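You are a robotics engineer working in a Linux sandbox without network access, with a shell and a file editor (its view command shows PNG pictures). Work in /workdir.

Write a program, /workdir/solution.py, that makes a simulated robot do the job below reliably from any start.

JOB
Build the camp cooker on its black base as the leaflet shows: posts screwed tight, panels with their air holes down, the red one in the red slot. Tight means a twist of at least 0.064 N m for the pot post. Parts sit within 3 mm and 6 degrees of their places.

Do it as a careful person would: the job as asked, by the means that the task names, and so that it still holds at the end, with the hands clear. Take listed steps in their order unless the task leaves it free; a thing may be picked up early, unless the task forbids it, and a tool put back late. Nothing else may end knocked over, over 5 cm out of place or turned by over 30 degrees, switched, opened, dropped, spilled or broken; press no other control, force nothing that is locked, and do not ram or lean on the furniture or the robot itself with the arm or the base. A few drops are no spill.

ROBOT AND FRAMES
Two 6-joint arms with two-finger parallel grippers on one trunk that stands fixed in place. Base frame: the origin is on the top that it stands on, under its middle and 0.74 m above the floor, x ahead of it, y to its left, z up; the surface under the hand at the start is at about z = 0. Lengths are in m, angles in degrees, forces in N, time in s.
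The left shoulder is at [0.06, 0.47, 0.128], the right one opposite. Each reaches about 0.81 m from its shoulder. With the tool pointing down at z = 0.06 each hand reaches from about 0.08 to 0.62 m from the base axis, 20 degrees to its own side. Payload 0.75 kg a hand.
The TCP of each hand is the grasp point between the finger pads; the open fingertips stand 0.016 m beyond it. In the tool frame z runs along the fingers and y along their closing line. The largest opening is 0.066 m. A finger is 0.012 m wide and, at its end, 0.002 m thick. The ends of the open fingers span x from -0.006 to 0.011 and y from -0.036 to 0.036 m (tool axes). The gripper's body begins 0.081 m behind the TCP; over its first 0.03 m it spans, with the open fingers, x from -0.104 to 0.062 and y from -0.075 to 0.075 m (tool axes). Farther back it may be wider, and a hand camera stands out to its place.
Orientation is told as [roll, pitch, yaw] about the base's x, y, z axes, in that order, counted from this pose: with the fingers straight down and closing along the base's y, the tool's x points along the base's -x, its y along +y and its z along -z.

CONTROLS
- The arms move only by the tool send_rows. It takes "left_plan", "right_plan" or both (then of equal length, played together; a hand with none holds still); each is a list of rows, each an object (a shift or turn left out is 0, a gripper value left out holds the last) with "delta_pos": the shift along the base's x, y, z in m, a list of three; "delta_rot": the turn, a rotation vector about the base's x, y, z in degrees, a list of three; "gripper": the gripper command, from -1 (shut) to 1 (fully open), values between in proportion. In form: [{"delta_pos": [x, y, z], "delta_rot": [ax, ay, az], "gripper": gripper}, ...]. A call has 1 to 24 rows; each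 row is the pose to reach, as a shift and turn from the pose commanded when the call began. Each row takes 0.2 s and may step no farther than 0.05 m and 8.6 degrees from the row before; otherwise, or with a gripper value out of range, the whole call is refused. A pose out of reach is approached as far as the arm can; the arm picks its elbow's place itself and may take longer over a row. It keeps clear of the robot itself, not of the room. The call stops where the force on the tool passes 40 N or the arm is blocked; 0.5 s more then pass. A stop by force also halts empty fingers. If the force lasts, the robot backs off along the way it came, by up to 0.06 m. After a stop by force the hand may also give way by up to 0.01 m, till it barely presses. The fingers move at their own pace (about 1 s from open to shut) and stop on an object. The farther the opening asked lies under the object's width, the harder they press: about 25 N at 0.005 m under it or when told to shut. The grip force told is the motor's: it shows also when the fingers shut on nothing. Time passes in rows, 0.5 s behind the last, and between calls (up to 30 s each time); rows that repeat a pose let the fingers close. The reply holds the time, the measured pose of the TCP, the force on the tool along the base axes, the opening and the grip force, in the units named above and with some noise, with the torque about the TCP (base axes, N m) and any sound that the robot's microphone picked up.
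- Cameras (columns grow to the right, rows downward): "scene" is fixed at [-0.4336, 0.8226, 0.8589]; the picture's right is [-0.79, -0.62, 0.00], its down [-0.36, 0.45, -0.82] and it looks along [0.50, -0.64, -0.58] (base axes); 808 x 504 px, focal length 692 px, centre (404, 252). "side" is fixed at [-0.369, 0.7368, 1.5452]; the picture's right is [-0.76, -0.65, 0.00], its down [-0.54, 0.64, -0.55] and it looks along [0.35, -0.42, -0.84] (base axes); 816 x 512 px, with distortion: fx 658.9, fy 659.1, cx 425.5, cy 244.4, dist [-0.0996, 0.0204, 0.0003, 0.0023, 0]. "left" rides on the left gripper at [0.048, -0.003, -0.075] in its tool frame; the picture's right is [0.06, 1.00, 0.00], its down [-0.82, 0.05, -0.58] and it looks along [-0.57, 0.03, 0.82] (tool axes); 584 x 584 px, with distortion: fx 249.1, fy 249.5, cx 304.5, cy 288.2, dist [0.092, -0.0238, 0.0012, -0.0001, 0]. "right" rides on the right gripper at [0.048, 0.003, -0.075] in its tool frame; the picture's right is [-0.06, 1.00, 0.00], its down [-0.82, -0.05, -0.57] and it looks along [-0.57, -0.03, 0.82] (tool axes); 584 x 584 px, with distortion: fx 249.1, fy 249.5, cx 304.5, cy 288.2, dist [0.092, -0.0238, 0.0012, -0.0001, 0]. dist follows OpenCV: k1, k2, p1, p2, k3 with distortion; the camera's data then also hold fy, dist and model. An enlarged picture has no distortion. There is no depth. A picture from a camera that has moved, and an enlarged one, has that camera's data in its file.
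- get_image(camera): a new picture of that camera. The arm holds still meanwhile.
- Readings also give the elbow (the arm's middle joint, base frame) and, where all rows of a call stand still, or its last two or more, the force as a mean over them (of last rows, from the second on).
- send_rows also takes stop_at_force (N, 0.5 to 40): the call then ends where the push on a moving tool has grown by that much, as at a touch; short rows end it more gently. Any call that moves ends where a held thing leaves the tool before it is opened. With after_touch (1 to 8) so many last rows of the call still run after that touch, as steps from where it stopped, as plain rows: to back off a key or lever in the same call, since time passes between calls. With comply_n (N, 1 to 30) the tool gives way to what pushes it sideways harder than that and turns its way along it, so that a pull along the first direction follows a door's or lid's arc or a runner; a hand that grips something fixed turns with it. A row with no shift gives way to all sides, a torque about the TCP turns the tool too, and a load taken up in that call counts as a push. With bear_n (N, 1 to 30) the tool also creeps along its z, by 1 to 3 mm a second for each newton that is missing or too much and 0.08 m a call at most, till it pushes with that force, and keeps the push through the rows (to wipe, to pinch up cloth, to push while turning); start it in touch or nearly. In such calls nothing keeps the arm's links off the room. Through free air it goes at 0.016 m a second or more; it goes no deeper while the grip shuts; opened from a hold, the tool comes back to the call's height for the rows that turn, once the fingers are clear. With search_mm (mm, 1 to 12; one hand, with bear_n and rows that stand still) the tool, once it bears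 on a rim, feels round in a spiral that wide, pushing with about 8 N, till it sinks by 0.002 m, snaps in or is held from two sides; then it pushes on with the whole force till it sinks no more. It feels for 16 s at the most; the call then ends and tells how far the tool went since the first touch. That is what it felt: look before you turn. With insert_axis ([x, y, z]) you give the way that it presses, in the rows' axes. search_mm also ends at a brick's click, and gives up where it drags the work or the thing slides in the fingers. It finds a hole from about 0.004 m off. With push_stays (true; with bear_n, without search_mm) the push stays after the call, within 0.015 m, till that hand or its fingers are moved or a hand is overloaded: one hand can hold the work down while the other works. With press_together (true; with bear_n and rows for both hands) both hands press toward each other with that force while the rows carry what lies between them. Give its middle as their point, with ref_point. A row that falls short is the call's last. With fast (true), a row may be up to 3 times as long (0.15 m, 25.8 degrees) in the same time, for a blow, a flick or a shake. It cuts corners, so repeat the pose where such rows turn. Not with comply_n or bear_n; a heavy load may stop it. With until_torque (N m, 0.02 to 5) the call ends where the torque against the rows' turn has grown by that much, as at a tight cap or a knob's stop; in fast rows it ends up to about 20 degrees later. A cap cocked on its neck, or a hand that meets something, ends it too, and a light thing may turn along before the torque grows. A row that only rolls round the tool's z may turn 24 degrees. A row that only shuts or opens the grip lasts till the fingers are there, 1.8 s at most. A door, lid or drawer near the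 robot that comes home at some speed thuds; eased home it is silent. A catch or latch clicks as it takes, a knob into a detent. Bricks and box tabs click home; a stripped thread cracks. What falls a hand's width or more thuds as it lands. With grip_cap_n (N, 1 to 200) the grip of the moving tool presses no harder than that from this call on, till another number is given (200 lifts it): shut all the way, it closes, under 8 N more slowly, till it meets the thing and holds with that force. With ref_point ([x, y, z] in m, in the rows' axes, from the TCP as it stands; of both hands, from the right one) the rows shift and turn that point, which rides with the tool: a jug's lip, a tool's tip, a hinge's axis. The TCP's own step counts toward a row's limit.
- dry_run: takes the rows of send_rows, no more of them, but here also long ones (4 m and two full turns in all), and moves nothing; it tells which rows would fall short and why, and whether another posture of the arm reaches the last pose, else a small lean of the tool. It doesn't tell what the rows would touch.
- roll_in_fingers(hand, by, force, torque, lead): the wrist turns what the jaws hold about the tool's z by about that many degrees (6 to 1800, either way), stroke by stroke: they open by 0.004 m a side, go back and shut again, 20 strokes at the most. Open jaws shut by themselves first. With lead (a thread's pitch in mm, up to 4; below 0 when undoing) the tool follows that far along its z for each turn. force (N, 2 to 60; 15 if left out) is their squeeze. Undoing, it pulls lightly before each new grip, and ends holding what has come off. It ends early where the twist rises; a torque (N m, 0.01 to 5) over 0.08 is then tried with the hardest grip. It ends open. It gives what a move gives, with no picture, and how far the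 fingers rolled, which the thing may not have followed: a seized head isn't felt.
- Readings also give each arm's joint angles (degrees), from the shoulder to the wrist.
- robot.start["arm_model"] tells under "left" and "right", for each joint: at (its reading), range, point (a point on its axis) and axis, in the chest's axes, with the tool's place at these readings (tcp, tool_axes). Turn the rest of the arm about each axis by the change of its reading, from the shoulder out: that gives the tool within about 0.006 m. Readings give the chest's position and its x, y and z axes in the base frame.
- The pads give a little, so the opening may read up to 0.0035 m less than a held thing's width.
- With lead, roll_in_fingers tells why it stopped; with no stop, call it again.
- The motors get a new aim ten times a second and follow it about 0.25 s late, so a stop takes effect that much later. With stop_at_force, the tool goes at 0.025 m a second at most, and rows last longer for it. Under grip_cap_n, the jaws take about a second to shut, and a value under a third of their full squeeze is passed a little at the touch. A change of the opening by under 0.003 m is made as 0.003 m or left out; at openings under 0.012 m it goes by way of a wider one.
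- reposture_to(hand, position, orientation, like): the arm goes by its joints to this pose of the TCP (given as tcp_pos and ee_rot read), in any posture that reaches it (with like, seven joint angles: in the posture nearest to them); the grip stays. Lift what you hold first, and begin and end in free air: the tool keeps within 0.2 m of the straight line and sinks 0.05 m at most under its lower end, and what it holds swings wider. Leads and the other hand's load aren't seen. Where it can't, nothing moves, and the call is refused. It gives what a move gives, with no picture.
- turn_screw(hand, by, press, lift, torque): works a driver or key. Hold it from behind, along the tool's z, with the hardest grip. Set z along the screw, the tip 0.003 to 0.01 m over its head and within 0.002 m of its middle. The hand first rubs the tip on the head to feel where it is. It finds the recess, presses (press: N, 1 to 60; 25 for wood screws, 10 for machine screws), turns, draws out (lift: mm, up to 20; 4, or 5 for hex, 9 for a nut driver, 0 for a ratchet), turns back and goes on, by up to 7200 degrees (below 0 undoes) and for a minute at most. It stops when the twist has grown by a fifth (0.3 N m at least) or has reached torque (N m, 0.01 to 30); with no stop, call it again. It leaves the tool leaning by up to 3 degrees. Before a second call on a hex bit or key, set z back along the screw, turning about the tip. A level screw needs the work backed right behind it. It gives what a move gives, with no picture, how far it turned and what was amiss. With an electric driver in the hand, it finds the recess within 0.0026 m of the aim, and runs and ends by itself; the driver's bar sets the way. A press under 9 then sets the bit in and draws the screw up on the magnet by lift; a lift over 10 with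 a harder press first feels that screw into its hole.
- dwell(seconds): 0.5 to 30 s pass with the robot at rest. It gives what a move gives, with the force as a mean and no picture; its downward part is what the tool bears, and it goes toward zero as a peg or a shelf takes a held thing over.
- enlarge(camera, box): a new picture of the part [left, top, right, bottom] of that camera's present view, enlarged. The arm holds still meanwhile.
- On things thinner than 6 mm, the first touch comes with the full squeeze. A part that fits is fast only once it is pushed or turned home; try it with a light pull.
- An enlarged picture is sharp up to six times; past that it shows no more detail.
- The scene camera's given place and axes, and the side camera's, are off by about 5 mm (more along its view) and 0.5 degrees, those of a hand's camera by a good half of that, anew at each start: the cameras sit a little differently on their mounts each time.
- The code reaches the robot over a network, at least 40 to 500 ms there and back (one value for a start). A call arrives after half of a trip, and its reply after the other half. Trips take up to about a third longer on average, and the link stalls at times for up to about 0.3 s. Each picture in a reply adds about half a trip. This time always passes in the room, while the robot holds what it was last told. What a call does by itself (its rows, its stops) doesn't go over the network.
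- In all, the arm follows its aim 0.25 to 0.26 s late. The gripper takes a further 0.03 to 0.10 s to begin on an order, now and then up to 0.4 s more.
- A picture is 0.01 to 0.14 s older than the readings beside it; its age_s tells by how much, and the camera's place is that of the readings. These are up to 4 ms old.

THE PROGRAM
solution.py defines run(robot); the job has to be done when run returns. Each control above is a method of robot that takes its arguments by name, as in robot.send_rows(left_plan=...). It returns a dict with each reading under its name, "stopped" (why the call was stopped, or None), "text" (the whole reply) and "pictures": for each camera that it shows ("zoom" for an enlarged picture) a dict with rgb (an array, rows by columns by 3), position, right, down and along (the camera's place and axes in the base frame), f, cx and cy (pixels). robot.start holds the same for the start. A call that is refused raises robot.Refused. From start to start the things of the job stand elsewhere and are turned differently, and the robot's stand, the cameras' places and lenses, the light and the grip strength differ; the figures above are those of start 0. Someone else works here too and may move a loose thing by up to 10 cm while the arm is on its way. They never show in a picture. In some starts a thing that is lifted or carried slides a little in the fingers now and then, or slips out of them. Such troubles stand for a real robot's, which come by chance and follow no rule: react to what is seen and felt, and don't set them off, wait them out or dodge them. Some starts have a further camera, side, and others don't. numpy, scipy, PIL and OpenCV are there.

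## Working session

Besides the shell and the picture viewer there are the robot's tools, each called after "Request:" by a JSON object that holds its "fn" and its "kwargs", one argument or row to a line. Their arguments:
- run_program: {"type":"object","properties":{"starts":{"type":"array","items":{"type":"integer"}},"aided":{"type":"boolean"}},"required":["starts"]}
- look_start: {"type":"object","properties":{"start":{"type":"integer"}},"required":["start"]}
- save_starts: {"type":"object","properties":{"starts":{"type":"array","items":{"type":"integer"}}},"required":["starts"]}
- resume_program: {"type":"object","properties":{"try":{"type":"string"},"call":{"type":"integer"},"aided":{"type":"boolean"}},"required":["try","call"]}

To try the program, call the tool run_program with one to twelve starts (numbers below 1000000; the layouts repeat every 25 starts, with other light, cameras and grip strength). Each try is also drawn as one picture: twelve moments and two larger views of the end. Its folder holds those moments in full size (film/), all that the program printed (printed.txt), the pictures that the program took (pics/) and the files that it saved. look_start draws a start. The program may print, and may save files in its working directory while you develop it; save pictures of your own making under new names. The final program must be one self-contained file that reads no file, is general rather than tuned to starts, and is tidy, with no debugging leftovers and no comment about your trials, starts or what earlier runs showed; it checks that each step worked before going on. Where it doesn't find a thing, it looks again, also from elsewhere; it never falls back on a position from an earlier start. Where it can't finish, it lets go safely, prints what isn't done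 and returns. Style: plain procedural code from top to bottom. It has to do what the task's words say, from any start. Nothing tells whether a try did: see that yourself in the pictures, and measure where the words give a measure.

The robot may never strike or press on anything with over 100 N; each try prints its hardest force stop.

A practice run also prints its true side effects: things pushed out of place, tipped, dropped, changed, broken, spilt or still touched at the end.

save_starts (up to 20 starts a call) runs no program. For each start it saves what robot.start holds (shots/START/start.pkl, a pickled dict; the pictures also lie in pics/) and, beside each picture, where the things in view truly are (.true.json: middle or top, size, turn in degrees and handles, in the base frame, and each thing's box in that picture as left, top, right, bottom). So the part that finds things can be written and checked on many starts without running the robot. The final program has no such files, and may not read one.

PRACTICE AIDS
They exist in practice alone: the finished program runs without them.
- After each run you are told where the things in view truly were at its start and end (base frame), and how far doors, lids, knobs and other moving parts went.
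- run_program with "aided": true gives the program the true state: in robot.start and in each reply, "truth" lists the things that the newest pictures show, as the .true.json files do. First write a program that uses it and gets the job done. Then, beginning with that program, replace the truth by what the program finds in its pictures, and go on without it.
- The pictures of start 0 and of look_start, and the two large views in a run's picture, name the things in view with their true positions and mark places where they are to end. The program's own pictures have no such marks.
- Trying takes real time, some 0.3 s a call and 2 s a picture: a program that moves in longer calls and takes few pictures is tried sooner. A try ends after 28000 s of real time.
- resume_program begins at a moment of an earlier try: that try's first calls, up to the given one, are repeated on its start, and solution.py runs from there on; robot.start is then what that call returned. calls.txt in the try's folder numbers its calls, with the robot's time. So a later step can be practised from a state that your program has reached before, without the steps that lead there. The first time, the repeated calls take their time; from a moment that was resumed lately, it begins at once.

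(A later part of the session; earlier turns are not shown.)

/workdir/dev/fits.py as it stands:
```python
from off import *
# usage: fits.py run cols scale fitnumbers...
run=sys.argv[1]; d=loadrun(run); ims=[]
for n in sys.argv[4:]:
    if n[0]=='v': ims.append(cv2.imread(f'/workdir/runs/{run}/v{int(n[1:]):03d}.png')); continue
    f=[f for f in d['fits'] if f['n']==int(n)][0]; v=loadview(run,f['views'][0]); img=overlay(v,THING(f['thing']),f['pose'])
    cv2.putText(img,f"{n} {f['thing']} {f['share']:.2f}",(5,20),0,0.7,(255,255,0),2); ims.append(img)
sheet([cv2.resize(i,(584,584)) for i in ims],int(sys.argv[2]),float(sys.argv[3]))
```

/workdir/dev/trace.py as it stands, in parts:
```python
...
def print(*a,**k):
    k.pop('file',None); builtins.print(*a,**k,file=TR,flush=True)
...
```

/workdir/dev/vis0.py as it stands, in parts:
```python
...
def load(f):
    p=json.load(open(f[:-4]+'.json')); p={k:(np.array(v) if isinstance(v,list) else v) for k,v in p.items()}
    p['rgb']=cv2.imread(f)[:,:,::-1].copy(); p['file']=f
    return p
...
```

```bash
cd /workdir && n=$(grep -n "left the tool" runs/034_start141/trace.txt | head -1 | cut -d: -f1); sed -n "$((n-12)),$((n+40))p" runs/034_start141/trace.txt | cut -c1-200
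```

```text
   TRUTH tall panel [1.0 -0.5 0.5] yaw -29.0 tilt 0 base [0.334, -0.056, 0.02] -90.0 panels [0, 0]
   firm True c524 t833 lean 0.1 yaw 0.74
   firm True c524 t833 lean 0.1 yaw 0.74
   firm True c524 t833 lean 0.1 yaw 0.74
## checkpoint 12 at call 524 clock 832.8
== tall panel at 0 degrees c524 t833
 take tall panel c524 t833 left cost 5.3 at [390.3 249.7 9.0] grip [0.0 0.0 77.0] lean 30
   grip   c526 t838 22 -> 21.8 0.0N
      fit257 c528 v[172] tall panel share 0.99 n 74 at [390.06 244.75   9.36] tilt 6.3 d [-0.2  -4.92  0.36 -6.32 -0.21  0.02]
   creep  c529 t845 off [-0.2 -2.0 -1.6 -0.4 0.2 -0.1] z 94.5 F [-0.9 -0.5 1.2]
   settle c530 t846 off [-0.6 -0.4 -1.6 0.1 0.3 0.1] z 94.5 F [1.3 -1.8 -1.4]
   grip   c531 t847 0 -> 1.0 33.1N
   [532 send_rows] stopped in row 7 (left hand): the held thing left the tool; the commanded pose is now the measured one []
a part slipped out of the left hand
 RECOVER tall panel c532 t849 Lost('a part slipped out of the left hand') open 0.0
   grip   c533 t851 16 -> 16.0 0.0N
 look_for tall panel c534 t852 [391.4 253.6 41.2]
   grip   c535 t853 66 -> 65.6 0.1N
      fit258 c541 v[174, 175, 173] tall panel share 0.40 n 100 at [395.22 232.81  39.64] tilt 8.1 d [ 0.2  -1.21 -2.37 -0.83  0.07 -0.02]
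   examine tall panel True 0.28 [395.2 232.8 39.6]
      fit259 c541 v[174, 175, 173] tall panel share 0.49 n 119 at [390.34 250.57   2.15] tilt 2.9 d [-0.46 -3.1  -2.67 -2.4   0.34  0.25]
   examine tall panel True 0.29 [390.3 250.6 2.1]
      fit260 c541 v[175, 174] tall panel share 0.00 n 0 at [388.4  386.45  13.37] tilt 1.9 d [ 0.  0. -0.  0.  0.  0.]
   examine tall panel True 0.09 [388.4 386.4 13.4]
      fit261 c541 v[173, 174, 175] tall panel share 0.51 n 123 at [391.01 125.58  14.52] tilt 14.5 d [-0.46 -4.81  2.11 -3.51  0.58  1.32]
   examine tall panel True 0.00 [391.0 125.6 14.5]
      fit262 c541 v[173, 174, 175] tall panel share 0.35 n 69 at [390.2   84.1   10.24] tilt 5.2 d [ 0.67  0.9   0.64  0.1  -0.32  0.56]
   examine tall panel True 0.06 [390.2 84.1 10.2]
      fit263 c541 v[174, 173, 175] tall panel share 0.38 n 85 at [474.15  96.72   6.09] tilt 6.5 d [-0.32 -1.32 -1.06 -1.67  0.12  0.44]
   examine tall panel False 0.14 [474.1 96.7 6.1]
      fit264 c541 v[174, 173, 175] tall panel share 0.36 n 78 at [507.44 130.41   8.01] tilt 4.0 d [-1.82 -1.84  0.29 -0.44  0.57 -1.58]
   examine tall panel False 0.14 [507.4 130.4 8.0]
      fit265 c541 v[174, 175, 173] tall panel share 0.48 n 129 at [477.03 154.4    8.  ] tilt 11.7 d [ 1.6  -2.72 -2.45 -0.67 -0.55 -1.89]
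   examine tall panel False 0.13 [477.0 154.4 8.0]
      fit266 c541 v[174, 173, 175] tall panel share 0.54 n 134 at [472.45 128.98  13.29] tilt 10.4 d [-0.98 -5.93  1.92 -3.93 -0.13 -4.01]
   examine tall panel False 0.10 [472.4 129.0 13.3]
      fit267 c541 v[174, 173, 175] tall panel share 0.63 n 152 at [400.57 166.87   0.33] tilt 5.3 d [ 3.67 -4.9  -4.47 -2.69 -3.08  1.1 ]
   examine tall panel False 0.31 [400.6 166.9 0.3]
      fit268 c541 v[173, 174, 175] tall panel share 0.40 n 85 at [396.56 130.7    3.11] tilt 2.4 d [-0.64 -5.31 -4.6  -2.57  0.82  0.68]
   examine tall panel False 0.00 [396.6 130.7 3.1]
   found [397.3 174.1 9.0] tilt 0
 take tall panel c541 t864 left cost 5.0 at [397.3 174.1 9.0] grip [0.0 0.0 77.0] lean 30
   grip   c542 t869 22 -> 22.4 0.1N
      fit269 c544 v[176] tall panel share 0.18 n 14 at [405.46 166.03   9.08] tilt 6.6 d [ 8.19 -8.03  0.08  6.57  0.25  3.09]
      fit270 c544 v[176] tall panel share 0.16 n 12 at [412.9  167.03   9.05] tilt 7.1 d [15.63 -7.02  0.05  7.12  0.29  4.11]
      fit271 c544 v[176] tall panel share 0.19 n 15 at [405.81 165.2    9.03] tilt 5.1 d [ 8.54 -8.86  0.03  5.12  0.21  1.54]
the tall panel is not where it was
 RECOVER tall panel c544 t873 Lost('the tall panel is not where it was') open 22.4
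   grip   c545 t874 38 -> 38.2 0.0N
 look_for tall panel c546 t876 [397.3 174.1 9.0]
   grip   c547 t877 66 -> 66.0 0.1N
      fit272 c553 v[178, 179, 177] tall panel share 0.45 n 109 at [399.58 169.95   7.76] tilt 6.0 d [ 3.47  0.2  -2.66  0.04 -3.    0.61]
   examine tall panel True 0.33 [399.6 169.9 7.8]
```

```bash
cd /workdir && for s in 101:263 101:429 102:257 102:353 104:587; do r=${s%:*}; n=${s#*:}; echo "--- $s"; sed -n "$((n-7)),$((n+2))p" runs/031_start$r/trace.txt | cut -c1-170; done; python3 - <<'E'
import pickle
d=pickle.load(open('runs/034_start141/log.pkl','rb'))
for n in (528,531,532,533,534,541):
    e=d['log'][n-1]
    print(n,e['name'],e['r'].get('left_tcp_pos'),e['r'].get('left_contact_force'))
    for t in e['r'].get('truth') or []:
        if 'panel' in t['name'] and t['centre'][1]>0.1: print('   ',t['name'],t['centre'],t['yaw'],t['tilt'],t.get('foot_top_z'))
print(d['log'][531]['r']['text'][-600:])
E
```

```text
--- 101:263
   grip   c168 t348 26 -> 26.1 0.1N
   creep  c169 t351 off [-1.5 0.9 1.0 0.1 0.2 0.1] z 107.3 F [-0.1 -0.2 -1.1]
   creep  c170 t354 off [1.2 -1.5 0.9 -0.1 0.2 -0.4] z 107.2 F [-2.8 4.3 -0.8]
   creep  c171 t357 off [-0.1 -0.5 -1.2 -0.3 -0.3 0.0] z 105.1 F [4.6 -5.2 0.2]
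      fit120 c172 v[67] base share 0.92 n 228 at [341.52 -44.79   8.76] tilt 0.1 d [ 0.07  0.09  0.36  0.09 -0.08  0.13]
   settle c172 t357 off [-0.1 -0.1 -1.1 -0.3 -0.3 -0.0] z 105.0 F [4.6 -5.2 0.2]
      fit121 c173 v[68] tall panel share 0.89 n 71 at [379.34  24.01  19.1 ] tilt 6.6 d [ 0.08  0.53  0.34  5.74 -3.24  0.08]
   [174 send_rows] stopped in row 3 (left hand): the held thing left the tool; the commanded pose is now the measured one []
   grip   c174 t361 4 -> 4.0 24.2N
      fit122 c175 v[69] tall panel share 1.00 n 55 at [378.59  23.88  18.85] tilt 0.7 d [-0.66  0.4   0.09  0.63 -0.33  0.9 ]
--- 101:429
   grip   c325 t616 26 -> 26.6 0.0N
   creep  c326 t620 off [2.0 -1.8 2.5 -0.2 -0.2 0.1] z 108.2 F [-0.3 -1.7 1.4]
   creep  c327 t622 off [-0.5 -0.4 -1.3 0.0 0.1 -0.2] z 104.4 F [1.5 -3.1 -0.6]
   creep  c328 t625 off [-0.5 1.9 0.8 -0.0 -0.0 -0.2] z 106.5 F [-1.6 3.5 -1.0]
      fit181 c329 v[126] base share 0.78 n 225 at [341.98 -44.64   8.8 ] tilt 0.2 d [-0.06 -0.03  0.23  0.05  0.22 -0.14]
   settle c333 t631 off [-0.3 -0.8 0.5 0.0 -0.0 -0.2] z 106.3 F [1.7 -3.4 0.2]
      fit182 c334 v[127] tall panel share 0.88 n 78 at [301.69  21.28  19.09] tilt 6.3 d [ 0.03 -0.86  0.28 -5.4  -3.21  0.07]
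   [335 send_rows] stopped in row 3 (left hand): the held thing left the tool; the commanded pose is now the measured one []
   grip   c335 t635 4 -> 4.2 2.3N
   grip   c336 t637 4 -> 4.2 2.6N
--- 102:257
   grip   c167 t279 26 -> 26.0 0.1N
   creep  c168 t282 off [1.3 -0.8 6.6 -0.3 -0.1 0.2] z 113.3 F [1.9 -3.8 0.5]
   creep  c169 t284 off [-0.0 0.3 0.7 -0.3 -0.2 -0.3] z 107.3 F [-3.1 3.8 -0.3]
   creep  c170 t286 off [0.2 -1.1 -1.8 0.3 -0.0 -0.4] z 104.9 F [2.9 -4.1 1.0]
      fit116 c171 v[66] base share 0.89 n 213 at [334.83 -47.45   9.06] tilt 0.1 d [ 0.24  0.15  0.33 -0.04 -0.13  0.05]
   settle c172 t288 off [0.1 0.3 -0.1 0.1 -0.1 0.3] z 106.3 F [3.3 -5.2 -0.1]
      fit117 c173 v[67] tall panel share 0.99 n 75 at [372.69  21.43  19.33] tilt 6.5 d [-0.34  0.88  0.28  5.64 -3.23  0.03]
   [174 send_rows] stopped in row 3 (left hand): the held thing left the tool; the commanded pose is now the measured one []
   grip   c174 t290 4 -> 3.9 30.9N
      fit118 c175 v[68] tall panel share 0.95 n 52 at [372.1   21.13  19.06] tilt 0.2 d [-0.93  0.58  0.    0.19 -0.12  0.88]
--- 102:353
   grip   c257 t393 26 -> 26.0 0.0N
   creep  c258 t396 off [1.1 -0.7 1.9 -0.1 -0.0 0.0] z 108.5 F [2.3 -2.3 0.5]
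   creep  c259 t398 off [-0.5 -0.4 -1.4 0.2 -0.1 -0.0] z 105.2 F [3.1 -5.8 0.9]
   creep  c260 t400 off [-0.6 0.3 0.3 0.1 0.1 -0.1] z 106.9 F [-2.5 3.4 -0.5]
      fit152 c261 v[102] base share 0.90 n 214 at [334.63 -47.07   9.27] tilt 0.1 d [ 0.05  0.05  0.29 -0.02 -0.15  0.08]
   settle c262 t402 off [-0.3 -0.2 0.5 0.1 0.1 -0.1] z 107.2 F [-2.8 3.5 -0.5]
      fit153 c263 v[103] tall panel share 0.97 n 77 at [371.72  20.87  19.55] tilt 6.4 d [-1.   -0.13  0.28 -5.68  3.05  0.08]
   [264 send_rows] stopped in row 2 (left hand): the held thing left the tool; the commanded pose is now the measured one []
   grip   c264 t404 4 -> 3.9 33.4N
      fit154 c265 v[104] tall panel share 1.00 n 57 at [372.07  21.11  19.17] tilt 0.7 d [-0.65  0.12 -0.1   0.52 -0.4   0.79]
--- 104:587
   grip   c490 t692 26 -> 25.9 0.0N
   creep  c491 t695 off [-2.3 -0.5 -1.1 0.1 0.7 -0.2] z 105.3 F [-1.6 1.8 -0.8]
   creep  c492 t697 off [1.6 -1.5 0.9 -0.2 -0.2 -0.1] z 107.3 F [3.0 -4.8 -0.1]
   creep  c493 t699 off [-1.2 0.4 0.7 -0.0 -0.3 -0.3] z 107.1 F [-2.8 3.2 -1.5]
      fit238 c494 v[184] base share 0.97 n 232 at [323.41   5.77   8.78] tilt 0.1 d [ 0.08  0.2   0.11  0.04 -0.13 -0.19]
   settle c498 t704 off [0.2 -0.5 -0.7 -0.3 0.6 0.0] z 105.5 F [-2.9 3.7 -1.0]
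      fit239 c499 v[185] tall panel share 0.97 n 70 at [401.81   7.4   18.98] tilt 6.5 d [ 0.42  0.15  0.2   0.11 -6.53 -0.01]
   [500 send_rows] stopped in row 3 (left hand): the held thing left the tool; the commanded pose is now the measured one []
   grip   c500 t706 4 -> 5.6 0.0N
      fit240 c501 v[186] tall panel share 0.94 n 48 at [401.47   7.57  18.88] tilt 1.4 d [ 0.07  0.32  0.1   0.04 -1.39  0.69]
528 enlarge None None
    tall windscreen panel [0.4, 0.239, 0.051] 0.0 6 [0.009, 0.094]
    tall windscreen panel [0.4, 0.284, 0.051] 0.0 6 [0.009, 0.094]
    tall windscreen panel [0.4, 0.329, 0.051] 0.0 6 [0.009, 0.094]
531 send_rows [0.3955, 0.2335, 0.0988] [2.9, -5.2, 0.2]
    tall windscreen panel [0.399, 0.237, 0.052] 0.0 3 [0.009, 0.095]
    tall windscreen panel [0.4, 0.284, 0.051] 0.0 6 [0.009, 0.094]
    tall windscreen panel [0.4, 0.329, 0.051] 0.0 6 [0.009, 0.094]
532 send_rows [0.3972, 0.2391, 0.1288] [-0.5, -0.3, -2.0]
    tall windscreen panel [0.408, 0.244, 0.052] 1.0 1 [0.009, 0.094]
    tall windscreen panel [0.4, 0.284, 0.051] 0.0 6 [0.009, 0.094]
    tall windscreen panel [0.4, 0.329, 0.051] 0.0 6 [0.009, 0.094]
533 send_rows [0.3972, 0.2392, 0.1289] [0.8, -0.1, -0.1]
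    tall windscreen panel [0.407, 0.264, 0.046] 0.0 32 [0.009, 0.082]
    tall windscreen panel [0.4, 0.285, 0.051] 0.0 7 [0.009, 0.094]
    tall windscreen panel [0.4, 0.329, 0.051] 0.0 6 [0.009, 0.094]
534 send_rows [0.3956, 0.2409, 0.1477] [0.1, 0.5, -1.8]
    tall windscreen panel [0.407, 0.264, 0.046] 0.0 32 [0.009, 0.082]
    tall windscreen panel [0.4, 0.285, 0.051] 0.0 7 [0.009, 0.094]
    tall windscreen panel [0.4, 0.329, 0.051] 0.0 6 [0.009, 0.094]
541 get_image None None
    tall windscreen panel [0.407, 0.264, 0.046] 0.0 32 [0.009, 0.082]
    tall windscreen panel [0.4, 0.285, 0.051] 0.0 7 [0.009, 0.094]
    tall windscreen panel [0.4, 0.329, 0.051] 0.0 6 [0.009, 0.094]
left_elbow: [0.0999, 0.4311, 0.4289]
right_tcp_pos: [0.2974, -0.3712, 0.2223]
right_ee_rot: [-0.8, 0.6, 29.0]
right_contact_force: [2.0, 0.1, 0.7]
right_moment: [-0.01, 0.0, -0.02]
right_gripper_width: 0.0216
right_finger_force: 0.0
right_joint angles: [23.3, -18.9, 0.0, 110.7, -0.8, 88.8, -5.8]
right_elbow: [0.0219, -0.486, 0.431]
left joints allow a turn about the tool's z of: [230.0, -110.0]
chest position: [0.0, -0.0, 0.1279]
chest axes: [[1.0, 0.0, 0.0], [0.0, 1.0, 0.0], [0.0, 0.0, 1.0]]
stopped in row 7 (left hand): the held thing left the tool; the commanded pose is now the measured one
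```

```bash
cd /workdir && python3 dev/fits.py 034_start141 2 1.0 v172 v173 v174 v175
```

```text
(no output)
```

View /workdir/tmp/m.png

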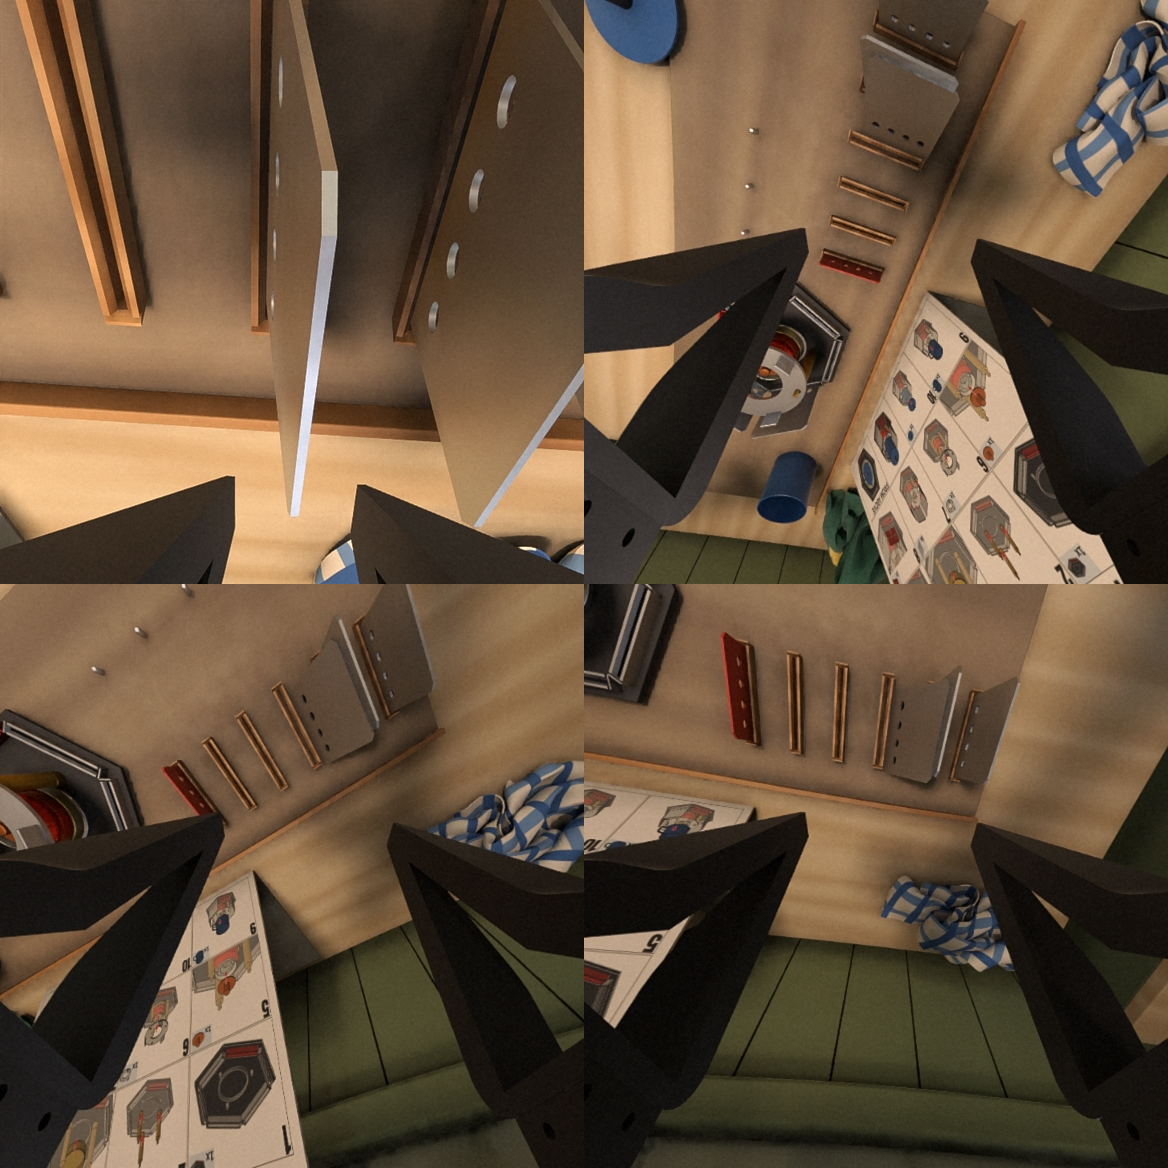

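```bash
cd /workdir && awk '/^== tall panel at -60/,/look_for/' runs/034_start140/trace.txt | cut -c1-190 | head -80; grep -c "" runs/034_start140/trace.txt; grep -h "take tall panel" runs/03[34]*/trace.txt | awk '{print $6,$8}' | sort | awk '{a[$1]=a[$1]" "$2} END{for(k in a) print k, a[k]}' | cut -c1-1200
```

```text
== tall panel at -60 degrees c381 t723
 take tall panel c381 t723 left cost 3.0 at [390.0 155.9 9.0] grip [0.0 0.0 77.0] lean 0
   grip   c383 t730 22 -> 21.6 0.0N
      fit215 c385 v[127] tall panel share 0.96 n 85 at [390.21 149.88   9.26] tilt 6.4 d [ 0.2  -6.01  0.26 -6.41 -0.07  0.  ]
   creep  c386 t737 off [-0.9 -1.1 0.5 0.1 0.1 -0.2] z 96.3 F [-0.1 -0.1 0.7]
   settle c389 t740 off [0.6 0.5 -0.1 -0.1 -0.1 0.0] z 95.7 F [2.5 -2.5 0.4]
   grip   c390 t742 0 -> 1.0 32.0N
   creep  c391 t744 off [-0.1 0.1 -3.1 -0.2 0.2 -0.1] z 122.7 F [0.6 -0.3 -1.5]
      fit216 c392 v[128] tall panel share 0.97 n 94 at [389.31 157.32  36.48] tilt 0.4 d [ 0.01 -0.06 -0.05 -0.06  0.08  0.03]
 put c392 t744 [-39.0 67.5 10.0]
      fit217 c395 v[129] base share 0.84 n 136 at [327.09 -49.99   8.83] tilt 0.1 d [ 0.15  0.02 -0.36 -0.06  0.02  0.11]
      fit218 c396 v[130] tall panel share 0.96 n 93 at [288.04  18.43  50.21] tilt 0.2 d [ 0.05 -0.13  0.14 -0.09 -0.04  0.03]
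      fit219 c396 v[130] tall panel share 0.96 n 93 at [288.04  18.43  50.21] tilt 0.2 d [ 0.05 -0.13  0.13 -0.09 -0.04  0.03]
   creep  c397 t757 off [-0.4 -0.2 1.0 -0.1 -0.2 -0.1] z 123.7 F [0.1 0.1 1.4]
   settle c397 t757 off [-0.2 -0.3 1.0 -0.1 -0.2 -0.1] z 123.7 F [0.1 0.1 1.4]
   creep  c398 t759 off [-0.1 -0.9 1.0 -0.0 -0.0 -0.2] z 111.7 F [-0.5 -0.4 0.6]
   off_seat beside 0.9 above 6.0 tilt 0.0
   creep  c399 t760 off [0.2 -1.4 2.4 -0.3 -0.1 -0.1] z 106.1 F [0.3 -1.1 8.4]
   off_seat beside 1.8 above 0.4 tilt 0.3
      fit220 c400 v[131] tall panel share 0.92 n 81 at [286.58  15.13  18.86] tilt 0.4 d [-0.55 -0.01 -0.3   0.09  0.41  0.13]
      fit221 c400 v[131] tall panel share 0.92 n 80 at [286.58  15.1   18.85] tilt 0.4 d [-0.56 -0.04 -0.31  0.07  0.41  0.13]
   off_seat beside 1.6 above 0.0 tilt 0.4
 release c400 t760
   creep  c401 t762 off [0.0 -0.2 0.5 0.1 -0.0 0.1] z 107.5 F [-0.6 1.1 1.1]
   grip   c402 t763 14 -> 13.9 0.1N
   creep  c403 t765 off [-0.2 -0.5 -2.2 -0.1 0.1 0.1] z 135.3 F [-0.2 0.4 -1.3]
      fit222 c404 v[132] base share 0.78 n 129 at [327.04 -50.01   8.78] tilt 0.1 d [-0.06  0.13 -0.07 -0.05  0.06 -0.04]
      fit223 c405 v[133] tall panel share 1.00 n 89 at [286.21  17.17  19.07] tilt 6.5 d [-0.46  0.44  0.29  5.6   3.38 -0.04]
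   off_seat beside 0.2 above 0.3 tilt 6.5
 seated True c405 t765
   TRUTH tall panel [1.0 -4.5 -0.5] yaw -150.0 tilt 6 base [0.334, -0.055, 0.02] -90.0 panels [6]
   off_seat beside 156.0 above 0.3 tilt 6.5
 take tall panel c405 t765 right cost 26.3 at [286.2 17.2 19.1] grip [0.0 0.0 77.0] lean 0
   grip   c408 t775 22 -> 22.1 0.0N
      fit224 c410 v[134] tall panel share 0.92 n 77 at [288.44  13.82  18.77] tilt 3.6 d [ 2.23 -3.35 -0.3  -2.54 -1.56 -0.05]
   creep  c411 t783 off [0.3 -1.7 3.4 0.3 0.2 0.0] z 109.0 F [-2.6 -5.1 5.5]
   settle c414 t786 off [1.2 0.5 3.3 0.1 -0.2 0.0] z 108.9 F [-1.1 -1.4 14.6]
   grip   c415 t788 0 -> 1.0 31.4N
   creep  c416 t790 off [-5.2 0.2 -15.4 -1.3 1.1 0.2] z 120.1 F [-0.4 -1.5 -1.3]
      fit225 c417 v[135] tall panel share 0.37 n 33 at [284.4    8.31  30.27] tilt 0.7 d [ 1.43  0.51  0.16  0.6  -0.89 -0.08]
      fit226 c417 v[135] tall panel share 0.59 n 46 at [288.33  10.28  31.04] tilt 0.9 d [ 5.36  2.48  0.94  1.33 -1.94 -0.09]
      fit227 c417 v[135] tall panel share 0.55 n 41 at [283.07   8.06  37.65] tilt 3.0 d [ 0.1   0.26  7.54 -0.47  1.34 -0.5 ]
 put c417 t790 [39.0 -67.5 10.0]
      fit228 c419 v[136] base share 0.85 n 105 at [326.93 -49.93   9.03] tilt 0.1 d [ 0.22  0.06  0.3   0.    0.05 -0.35]
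      fit229 c420 v[137] tall panel share 0.29 n 28 at [ 371.27 -116.66   46.9 ] tilt 1.0 d [ 1.06  0.22 -0.09  0.41 -0.64 -0.11]
      fit230 c420 v[137] tall panel share 0.51 n 45 at [ 366.81 -119.35   49.41] tilt 4.3 d [-3.4  -2.47  2.42 -2.3   3.87 -0.05]
      fit231 c420 v[137] tall panel share 0.60 n 50 at [ 366.49 -121.02   48.54] tilt 5.2 d [-3.71 -4.14  1.55 -3.47  4.09 -0.3 ]
      fit232 c421 v[138] tall panel share 0.31 n 30 at [ 371.04 -116.64   46.95] tilt 0.8 d [ 0.87  0.27  0.06  0.39 -0.42 -0.12]
      fit233 c421 v[138] tall panel share 0.54 n 48 at [ 366.98 -119.67   49.48] tilt 4.3 d [-3.2  -2.76  2.6  -2.29  3.84 -0.48]
      fit234 c421 v[138] tall panel share 0.49 n 44 at [ 367.1  -119.89   49.7 ] tilt 4.3 d [-3.08 -2.97  2.81 -2.52  3.68 -0.78]
the tall panel does not show in the fingers
 RECOVER tall panel c421 t795 Trouble('the tall panel does not show in the fingers') open 0.7
   settle c425 t804 off [-0.9 -0.5 -1.4 -0.4 0.2 0.2] z 137.4 F [0.6 2.0 -0.1]
   creep  c426 t807 off [0.1 1.1 0.8 0.1 -0.1 0.0] z 109.7 F [1.9 5.3 0.6]
   grip   c427 t808 17 -> 16.8 0.0N
      fit235 c430 v[139] base share 0.61 n 91 at [327.16 -49.81   9.  ] tilt 0.0 d [0.42 0.72 0.55 0.04 0.   0.47]
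      fit236 c431 v[140] tall panel share 0.45 n 37 at [288.63  15.37  18.9 ] tilt 11.9 d [0.19 1.54 0.14 7.16 4.3  0.2 ]
      fit237 c431 v[140] tall panel share 0.48 n 39 at [288.29  15.19  18.84] tilt 11.8 d [-0.15  1.37  0.07  7.06  4.21  0.67]
      fit238 c431 v[140] tall panel share 0.51 n 43 at [292.37  16.73  18.91] tilt 11.1 d [ 3.93  2.91  0.14  6.29  4.09 -4.21]
      fit239 c434 v[141] base share 0.81 n 197 at [326.75 -49.74   8.99] tilt 0.0 d [ 0.09  0.14  0.46 -0.03 -0.04  0.06]
      fit240 c435 v[140, 142] tall panel share 0.34 n 56 at [282.26 -11.56  19.55] tilt 11.0 d [ 1.48 -0.24  0.74  0.05 -1.22  0.11]
      fit241 c435 v[140, 142] tall panel share 0.34 n 58 at [306.     8.18  20.93] tilt 12.2 d [-0.19 -0.1  -0.53 -0.07 -0.12 -0.23]
      fit242 c435 v[140, 142] tall panel share 0.31 n 51 at [310.16   8.45  13.96] tilt 13.3 d [ 0.68 -0.69  0.83 -0.43 -0.6  -0.35]
 look_for tall panel c435 t823 [288.4 13.8 18.8]
1019
left  10.0 10.3 11.2 2.5 2.6 2.6 2.6 2.6 2.7 2.7 2.7 2.7 2.7 2.8 2.8 2.8 2.8 2.8 2.8 2.8 2.9 2.9 2.9 2.9 2.9 2.9 2.9 2.9 2.9 3.0 3.0 3.0 3.0 3.0 3.0 3.0 3.0 3.0 3.0 3.1 3.1 3.1 3.2 3.2 3.2 3.3 3.6 3.9 4.2 4.2 4.3 4.3 4.4 4.4 4.4 4.4 4.4 4.4 4.4 4.5 4.6 4.6 4.7 4.8 4.8 4.9 4.9 4.9 4.9 4.9 4.9 5.0 5.0 5.0 5.0 5.1 5.1 5.3 5.3 5.3 5.3 5.4 5.5 5.8 5.8 5.9 6.0 6.1 6.2 6.5 6.5 6.5 6.6 6.9 7.0 7.4 7.7 7.8 8.0 8.1 8.1 8.2 8.4 8.4 8.8 9.2 9.4 9.5
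right  18.0 23.7 26.3 27.2 27.4 27.8 28.3 28.4 33.7 4.4 5.5 5.6 5.6 5.7 6.3 6.3 6.5 9.0 9.5 9.6
```

```bash
cd /workdir && python3 dev/fits.py 034_start140 2 1.0 223 224 225 231 && python3 - <<'E'
import pickle
d=pickle.load(open('runs/034_start140/log.pkl','rb'))
for n in range(405,422):
    e=d['log'][n-1]
    print(n,e['name'],e['r'].get('right_tcp_pos'),e['r'].get('right_ee_rot'),e['r'].get('right_contact_force'),e['r'].get('right_joint angles'),[(t['centre'],t['yaw'],t['tilt'],t['foot_top_z']) for t in e['r'].get('truth') or [] if 'panel' in t['name'] and t['centre'][1]<0.1])
E
```

```text
405 enlarge None None None None [([0.296, 0.008, 0.061], -150.0, 6, [0.019, 0.104])]
406 send_rows [0.3055, -0.366, 0.2239] [-2.4, -0.9, 29.2] [0.6, -0.3, 0.4] [24.7, -18.2, 0.0, 109.7, -2.3, 87.4, -4.5] [([0.296, 0.008, 0.061], -150.0, 6, [0.019, 0.104])]
407 send_rows [0.3055, -0.3661, 0.2239] [-2.4, -0.9, 29.2] [0.4, 1.1, 0.2] [24.7, -18.2, 0.0, 109.7, -2.3, 87.4, -4.5] [([0.296, 0.008, 0.061], -150.0, 6, [0.019, 0.104])]
408 send_rows [0.3055, -0.3661, 0.2239] [-2.4, -0.9, 29.2] [0.4, 0.2, 1.9] [24.7, -18.2, 0.0, 109.7, -2.3, 87.4, -4.5] [([0.296, 0.008, 0.061], -150.0, 6, [0.019, 0.104])]
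409 send_rows [0.3004, 0.0088, 0.1343] [5.2, -1.9, 29.7] [1.0, 0.9, 1.7] [62.1, 34.9, 0.0, 56.5, 3.4, 84.3, 32.0] [([0.296, 0.008, 0.061], -150.0, 6, [0.019, 0.104])]
410 enlarge None None None None [([0.296, 0.008, 0.061], -150.0, 6, [0.019, 0.104])]
411 send_rows [0.3001, 0.009, 0.1056] [-1.1, -1.7, 30.4] [-2.6, -5.1, 5.5] [64.1, 38.6, 0.0, 55.3, -1.8, 85.4, 33.8] [([0.296, 0.008, 0.061], -150.0, 6, [0.019, 0.104])]
412 send_rows [0.3001, 0.0091, 0.1056] [-1.2, -1.8, 30.2] [-2.4, -4.3, 5.9] [64.1, 38.6, 0.0, 55.2, -1.9, 85.4, 34.0] [([0.296, 0.008, 0.061], -150.0, 6, [0.019, 0.104])]
413 send_rows [0.3009, 0.0111, 0.1056] [-1.4, -1.8, 30.3] [-3.3, -7.0, 9.3] [64.2, 39.2, 0.0, 54.2, -2.2, 85.9, 34.0] [([0.296, 0.008, 0.061], -150.0, 6, [0.019, 0.104])]
414 send_rows [0.3009, 0.0112, 0.1055] [-1.5, -1.9, 30.4] [-1.1, -1.4, 14.6] [64.2, 39.2, 0.0, 54.1, -2.2, 85.9, 34.0] [([0.296, 0.008, 0.061], -150.0, 6, [0.019, 0.104])]
415 send_rows [0.2957, 0.0143, 0.0924] [-1.1, -1.0, 30.7] [-0.2, 1.7, 2.6] [64.6, 40.2, 0.0, 54.9, -1.4, 84.7, 34.0] [([0.295, 0.01, 0.062], -150.0, 2, [0.019, 0.104])]
416 send_rows [0.2947, 0.0114, 0.1165] [-2.0, -0.1, 30.4] [-0.4, -1.5, -1.3] [64.7, 40.2, 0.0, 50.3, -1.7, 90.6, 34.2] [([0.295, 0.006, 0.086], -149.0, 1, [0.043, 0.129])]
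417 enlarge None None None None [([0.295, 0.006, 0.086], -149.0, 1, [0.043, 0.129])]
418 send_rows [0.3792, -0.117, 0.1361] [-2.0, -1.7, 30.6] [0.1, 0.7, 1.1] [48.9, 23.8, 0.0, 74.4, -2.4, 80.9, 18.6] [([0.379, -0.121, 0.103], -150.0, 3, [0.059, 0.148])]
419 enlarge None None None None [([0.379, -0.121, 0.103], -150.0, 3, [0.059, 0.147])]
420 enlarge None None None None [([0.379, -0.121, 0.103], -150.0, 3, [0.059, 0.147])]
421 enlarge None None None None [([0.379, -0.121, 0.103], -150.0, 3, [0.058, 0.147])]
```

View /workdir/tmp/m.png

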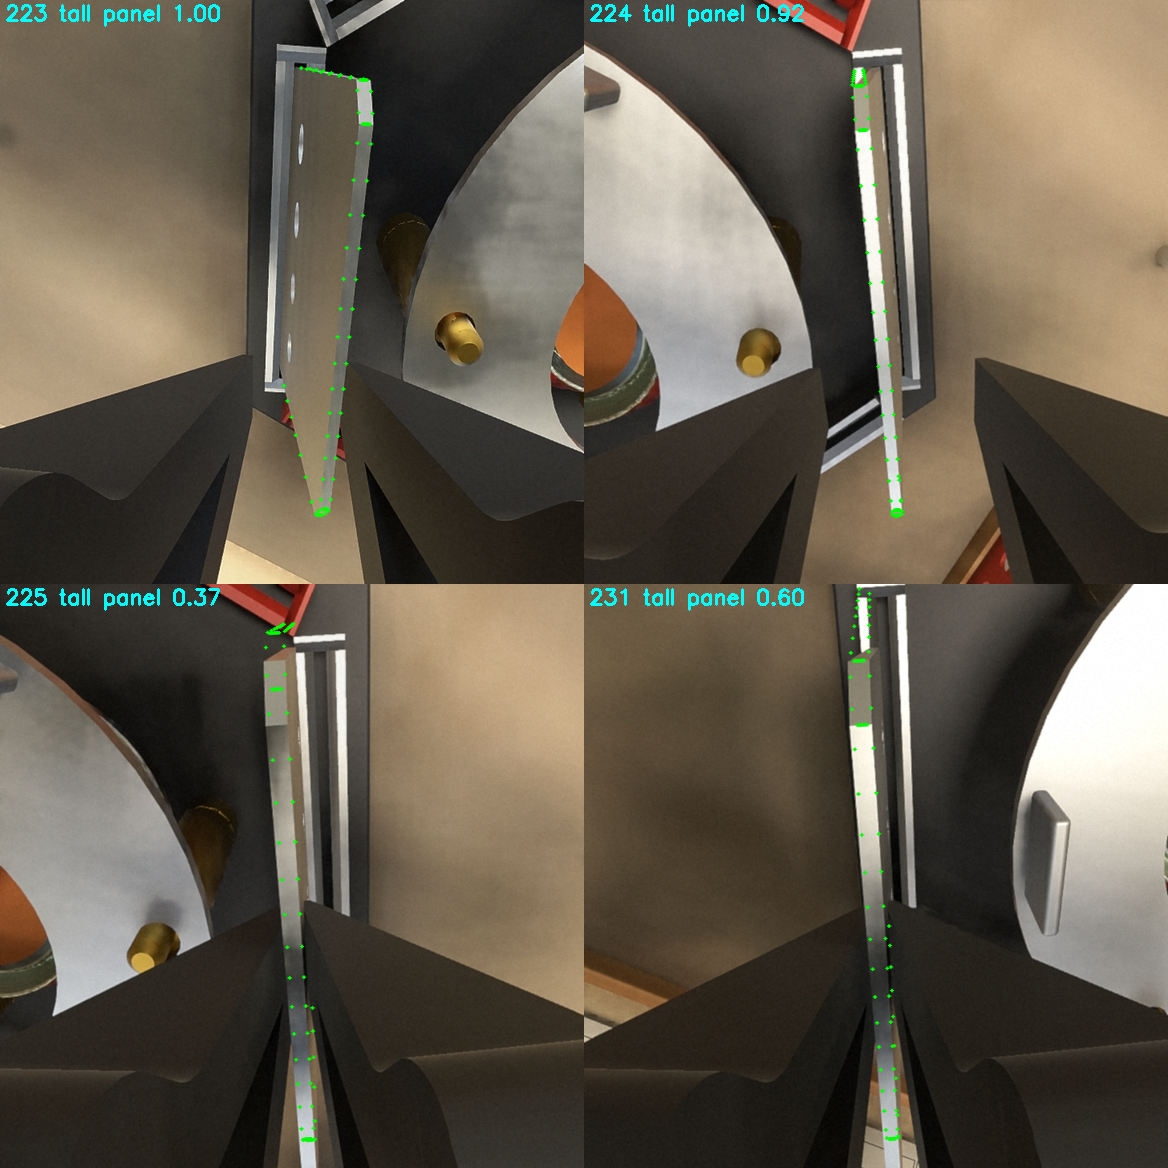

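```bash
cd /workdir && cat > tmp/slides.py <<'E'
import pickle,glob,sys,numpy as np
from numpy.linalg import inv
from scipy.spatial.transform import Rotation
for f in sorted(sum([glob.glob(f'/workdir/runs/{r}_start*/log.pkl') for r in sys.argv[1:]],[])):
    d=pickle.load(open(f,'rb')); prev=None
    for e in d['log']:
        r=e['r']
        if e['name']!='send_rows' or not r.get('truth'): continue
        h=[k[:-5] for k in e['args'] if k.endswith('_plan')][0]
        if r[h+'_finger_force']<5: prev=None; continue
        R=Rotation.from_euler('xyz',r[h+'_ee_rot'],degrees=True).as_matrix(); p=np.array(r[h+'_tcp_pos'])
        T=[t for t in r['truth'] if t['name']!='cooker base']
        if prev is None:
            t=min(T,key=lambda t:np.linalg.norm((np.array(t['centre'])-p)*[1,1,0.3])+0.03*(t['name']=='pot post')*(r[h+'_gripper_width']<0.01)); name=t['name']
        else:
            name=prev[0]; T=[t for t in T if t['name']==name]
            if not T: continue
            t=min(T,key=lambda t:np.linalg.norm(np.array(t['centre'])-p-R@prev[1]))
        rel=R.T@(np.array(t['centre'])-p)
        if prev is not None and 0.005<np.linalg.norm(rel-prev[1])<0.03 and np.linalg.norm(p-prev[2])<0.06 and t['foot_top_z'][0]>0.03: print(f.split('/')[-2],e['n'],name,((rel-prev[1])*1e3).round(),prev[3],t['tilt'],r[h+'_contact_force'],(p-prev[2]).round(3))
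        prev=(name,rel,p,t['tilt'])
E
python3 tmp/slides.py 032 033 034 | cut -c1-150 | head -50; echo; grep -H "fit.* share 0.[89]\|fit.*share 1.0" runs/03[234]*/trace.txt | wc -l
```

```text
033_start126 674 pot ring [  2.  -0. -29.] 0 0 [-3.2, -3.8, -3.5] [-0.    -0.001  0.029]
033_start126 676 pot ring [-1.  3. -6.] 0 0 [-3.4, -4.5, -2.8] [0.004 0.    0.006]
033_start126 679 pot ring [-2.  1. 11.] 0 0 [1.6, 3.9, 0.4] [ 0.002  0.001 -0.011]
033_start126 681 pot ring [-0.  1. 11.] 0 0 [1.9, 5.2, 0.2] [ 0.    -0.    -0.011]
033_start126 682 pot ring [-1.  1. 13.] 0 0 [1.9, 3.8, 0.0] [ 0.     0.    -0.013]
034_start143 417 tall windscreen panel [-2.  1. -5.] 2 0 [0.0, -0.1, -1.0] [0.002 0.005 0.03 ]
034_start143 605 tall windscreen panel [ 1.  2. -9.] 4 0 [0.1, -0.1, -1.4] [-0.     0.003  0.03 ]
034_start144 115 pot post [ 1.  0. -9.] 1 0 [-0.4, -1.2, -2.9] [-0.002  0.001  0.031]

6501
```

```bash
cd /workdir && for s in 143:417 143:605 144:115; do r=${s%:*}; n=${s#*:}; echo "--- $s"; grep -A9 -B3 " c$n " runs/034_start$r/trace.txt | head -16| cut -c1-170; done; echo; grep -H "look_for" runs/03[234]*/trace.txt | grep -v "start14[01]" | cut -c1-120
```

```text
--- 143:417
   creep  c415 t768 off [0.3 -0.0 -0.9 0.1 -0.2 0.2] z 95.2 F [-0.1 0.3 1.1]
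   settle c415 t768 off [0.3 -0.0 -0.9 0.1 -0.2 0.2] z 95.2 F [-0.1 0.3 1.1]
   grip   c416 t770 0 -> 1.1 25.0N
   creep  c417 t772 off [0.7 1.4 -1.2 -0.0 -0.1 -0.1] z 124.8 F [0.0 -0.1 -1.0]
      fit211 c418 v[135] tall panel share 0.65 n 56 at [406.34 243.22  38.31] tilt 0.1 d [-0.37 -0.02 -0.25 -0.05  0.06 -0.03]
      fit212 c418 v[135] tall panel share 0.99 n 85 at [407.32 243.23  33.44] tilt 0.1 d [ 0.61 -0.01 -5.12 -0.06 -0.05  0.  ]
 put c418 t772 [-39.0 -67.5 10.0]
      fit213 c421 v[136] base share 0.88 n 154 at [338.97 -10.98   8.58] tilt 0.1 d [ 0.37 -0.02 -0.32 -0.08 -0.09  0.04]
      fit214 c422 v[137] tall panel share 0.97 n 83 at [295.95 -77.23  48.04] tilt 0.3 d [-0.05  0.06  0.01  0.03  0.02  0.03]
   creep  c423 t782 off [-2.1 -0.2 0.3 -0.2 0.1 0.1] z 127.5 F [0.3 0.3 0.3]
   settle c424 t783 off [-0.1 -0.0 0.7 -0.0 0.1 0.0] z 127.9 F [-1.4 1.9 -0.5]
   creep  c425 t784 off [0.5 -0.7 1.7 -0.3 0.2 -0.2] z 116.9 F [0.2 -0.2 1.2]
   off_seat beside 1.1 above 6.7 tilt 0.4
--- 143:605
   creep  c603 t1019 off [-0.8 -0.6 -0.9 -0.1 0.0 0.0] z 94.8 F [0.5 -0.3 1.1]
   settle c603 t1019 off [-0.8 -0.6 -0.9 -0.1 0.0 0.0] z 94.8 F [0.5 -0.3 1.1]
   grip   c604 t1021 0 -> 1.2 24.9N
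   creep  c605 t1023 off [-0.9 0.2 -1.5 -0.4 -0.0 0.1] z 124.2 F [0.1 -0.1 -1.4]
      fit279 c606 v[198] tall panel share 0.67 n 64 at [407.8  376.77  37.88] tilt 0.5 d [ 0.69 -0.16 -0.35 -0.14 -0.19 -0.01]
      fit280 c606 v[198] tall panel share 0.77 n 77 at [411.93 376.63  36.97] tilt 2.9 d [ 4.83 -0.3  -1.26 -0.23 -2.82 -0.01]
      fit281 c606 v[198] tall panel share 0.96 n 96 at [407.96 376.57  31.06] tilt 0.6 d [ 0.86 -0.35 -7.17 -0.27  0.2  -0.05]
 put c606 t1023 [-39.0 67.5 10.0]
      fit282 c609 v[199] base share 0.93 n 114 at [338.62 -10.97   8.57] tilt 0.0 d [ 0.1   0.12  0.32 -0.02  0.    0.11]
      fit283 c610 v[200] tall panel share 0.91 n 86 at [300.28  57.29  49.45] tilt 0.3 d [-0.11  0.27  0.3   0.2   0.07  0.05]
      fit284 c610 v[200] tall panel share 0.91 n 86 at [300.28  57.29  49.45] tilt 0.3 d [-0.11  0.27  0.31  0.2   0.07  0.05]
   creep  c611 t1033 off [0.3 0.8 -1.2 0.3 -0.2 -0.2] z 127.4 F [0.0 -0.9 0.6]
   settle c613 t1035 off [0.4 0.1 -1.5 0.0 0.0 0.0] z 127.1 F [-1.3 2.6 -0.5]
--- 144:115
   creep  c113 t220 off [0.4 0.4 -0.2 -0.0 0.1 0.1] z 75.6 F [1.1 -0.1 1.2]
   settle c113 t220 off [0.4 0.4 -0.2 -0.0 0.1 0.1] z 75.6 F [1.1 -0.1 1.2]
   grip   c114 t222 0 -> 14.1 32.8N
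   creep  c115 t224 off [-1.1 1.5 -0.1 -0.1 0.0 0.1] z 105.8 F [-0.4 -1.2 -2.9]
      fit104 c116 v[47] post share 0.47 n 47 at [261.78 217.21  40.56] tilt 0.5 d [ 0.15 -0.06  0.53  0.06 -0.21  0.  ]
      fit105 c116 v[47] post share 0.77 n 77 at [263.27 215.13  32.37] tilt 2.4 d [ 1.65 -2.14 -7.66 -1.53 -1.35 -0.  ]
      fit106 c116 v[47] post share 0.86 n 86 at [262.02 217.02  31.79] tilt 0.7 d [ 0.39 -0.25 -8.24 -0.09 -0.38  0.  ]
 put c116 t224 [-23.5 40.7 14.0]
      fit107 c118 v[48] base share 0.92 n 239 at [338.61 -42.27   7.32] tilt 0.1 d [ 0.31 -0.56 -1.23  0.05 -0.05  0.04]
      fit108 c119 v[49] post share 0.87 n 87 at [313.78  -3.05  46.38] tilt 0.1 d [-0.03  0.01 -0.01 -0.01  0.01 -0.  ]
   creep  c120 t231 off [-0.9 0.5 -3.2 0.2 -0.0 -0.2] z 102.6 F [2.8 -5.9 0.3]
   settle c121 t232 off [-0.8 0.5 -1.1 0.2 -0.0 -0.2] z 104.7 F [-0.6 0.2 -2.8]
   off_seat beside 1.0 above 9.4 tilt 0.2

runs/032_start100/trace.txt: look_for tall panel c549 t917 None
runs/032_start100/trace.txt: look_for tall panel c615 t1021 None
runs/032_start100/trace.txt:    look_for(part, None)
runs/032_start100/trace.txt:  File "solution.py", line 1120, in look_for
runs/032_start103/trace.txt: look_for tall panel c636 t994 None
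runs/032_start103/trace.txt: look_for red panel c692 t1087 None
runs/032_start103/trace.txt:    look_for(part, None)
runs/032_start103/trace.txt:  File "solution.py", line 1120, in look_for
runs/032_start106/trace.txt: look_for tall panel c875 t1287 None
runs/032_start106/trace.txt: look_for red panel c915 t1358 None
runs/032_start106/trace.txt:    look_for(part, None)
runs/032_start106/trace.txt:  File "solution.py", line 1120, in look_for
runs/032_start109/trace.txt: look_for post c82 t187 [ 0.31 -0.09  0.06]
runs/032_start109/trace.txt:    look_for(part, spot)
runs/032_start109/trace.txt:  File "solution.py", line 1120, in look_for
runs/032_start113/trace.txt: look_for tall panel c698 t1426 None
runs/032_start113/trace.txt:    look_for(part, None)
runs/032_start113/trace.txt:  File "solution.py", line 1120, in look_for
runs/032_start120/trace.txt: look_for pan c282 t605 [ 0.19 -0.19  0.  ]
runs/032_start120/trace.txt: look_for ring c349 t728 None
runs/032_start123/trace.txt: look_for tall panel c548 t1090 None
runs/032_start123/trace.txt: look_for red panel c610 t1209 None
runs/032_start123/trace.txt:    look_for(part, None)
runs/032_start123/trace.txt:  File "solution.py", line 1120, in look_for
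runs/033_start127/trace.txt: look_for lid c753 t1368 [171.5 339.0 6.1]
runs/033_start127/trace.txt: look_for lid c772 t1403 [171.8 338.8 5.9]
runs/033_start127/trace.txt: look_for lid c791 t1448 [171.5 338.9 5.8]
runs/033_start127/trace.txt: look_for lid c811 t1493 [169.5 334.9 5.4]
runs/033_start127/trace.txt: look_for lid c829 t1528 [175.0 324.9 6.6]
runs/033_start127/trace.txt: look_for lid c851 t1570 [174.9 324.8 6.6]
runs/033_start129/trace.txt: look_for lid c1186 t1699 [208.0 346.9 5.8]
runs/033_start129/trace.txt: look_for lid c1216 t1755 [208.8 345.2 8.0]
runs/033_start129/trace.txt: look_for lid c1243 t1807 [208.2 345.3 8.3]
runs/033_start129/trace.txt: look_for lid c1255 t1831 [208.0 345.7 7.9]
runs/033_start129/trace.txt: look_for lid c1267 t1854 [289.7 337.7 8.8]
runs/033_start129/trace.txt: look_for lid c1279 t1878 [289.8 337.3 8.1]
runs/033_start133/trace.txt: look_for lid c672 t1249 [194.8 374.9 9.0]
runs/033_start133/trace.txt: look_for lid c691 t1289 [194.8 374.6 8.7]
runs/034_start142/trace.txt: look_for cover c311 t640 [344.6 -224.2 9.4]
runs/034_start146/trace.txt: look_for pan c261 t558 [162.4 -95.5 4.3]
runs/034_start147/trace.txt: look_for ring c402 t815 None
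runs/034_start152/trace.txt: look_for pan c255 t501 [165.5 -202.1 5.1]
```

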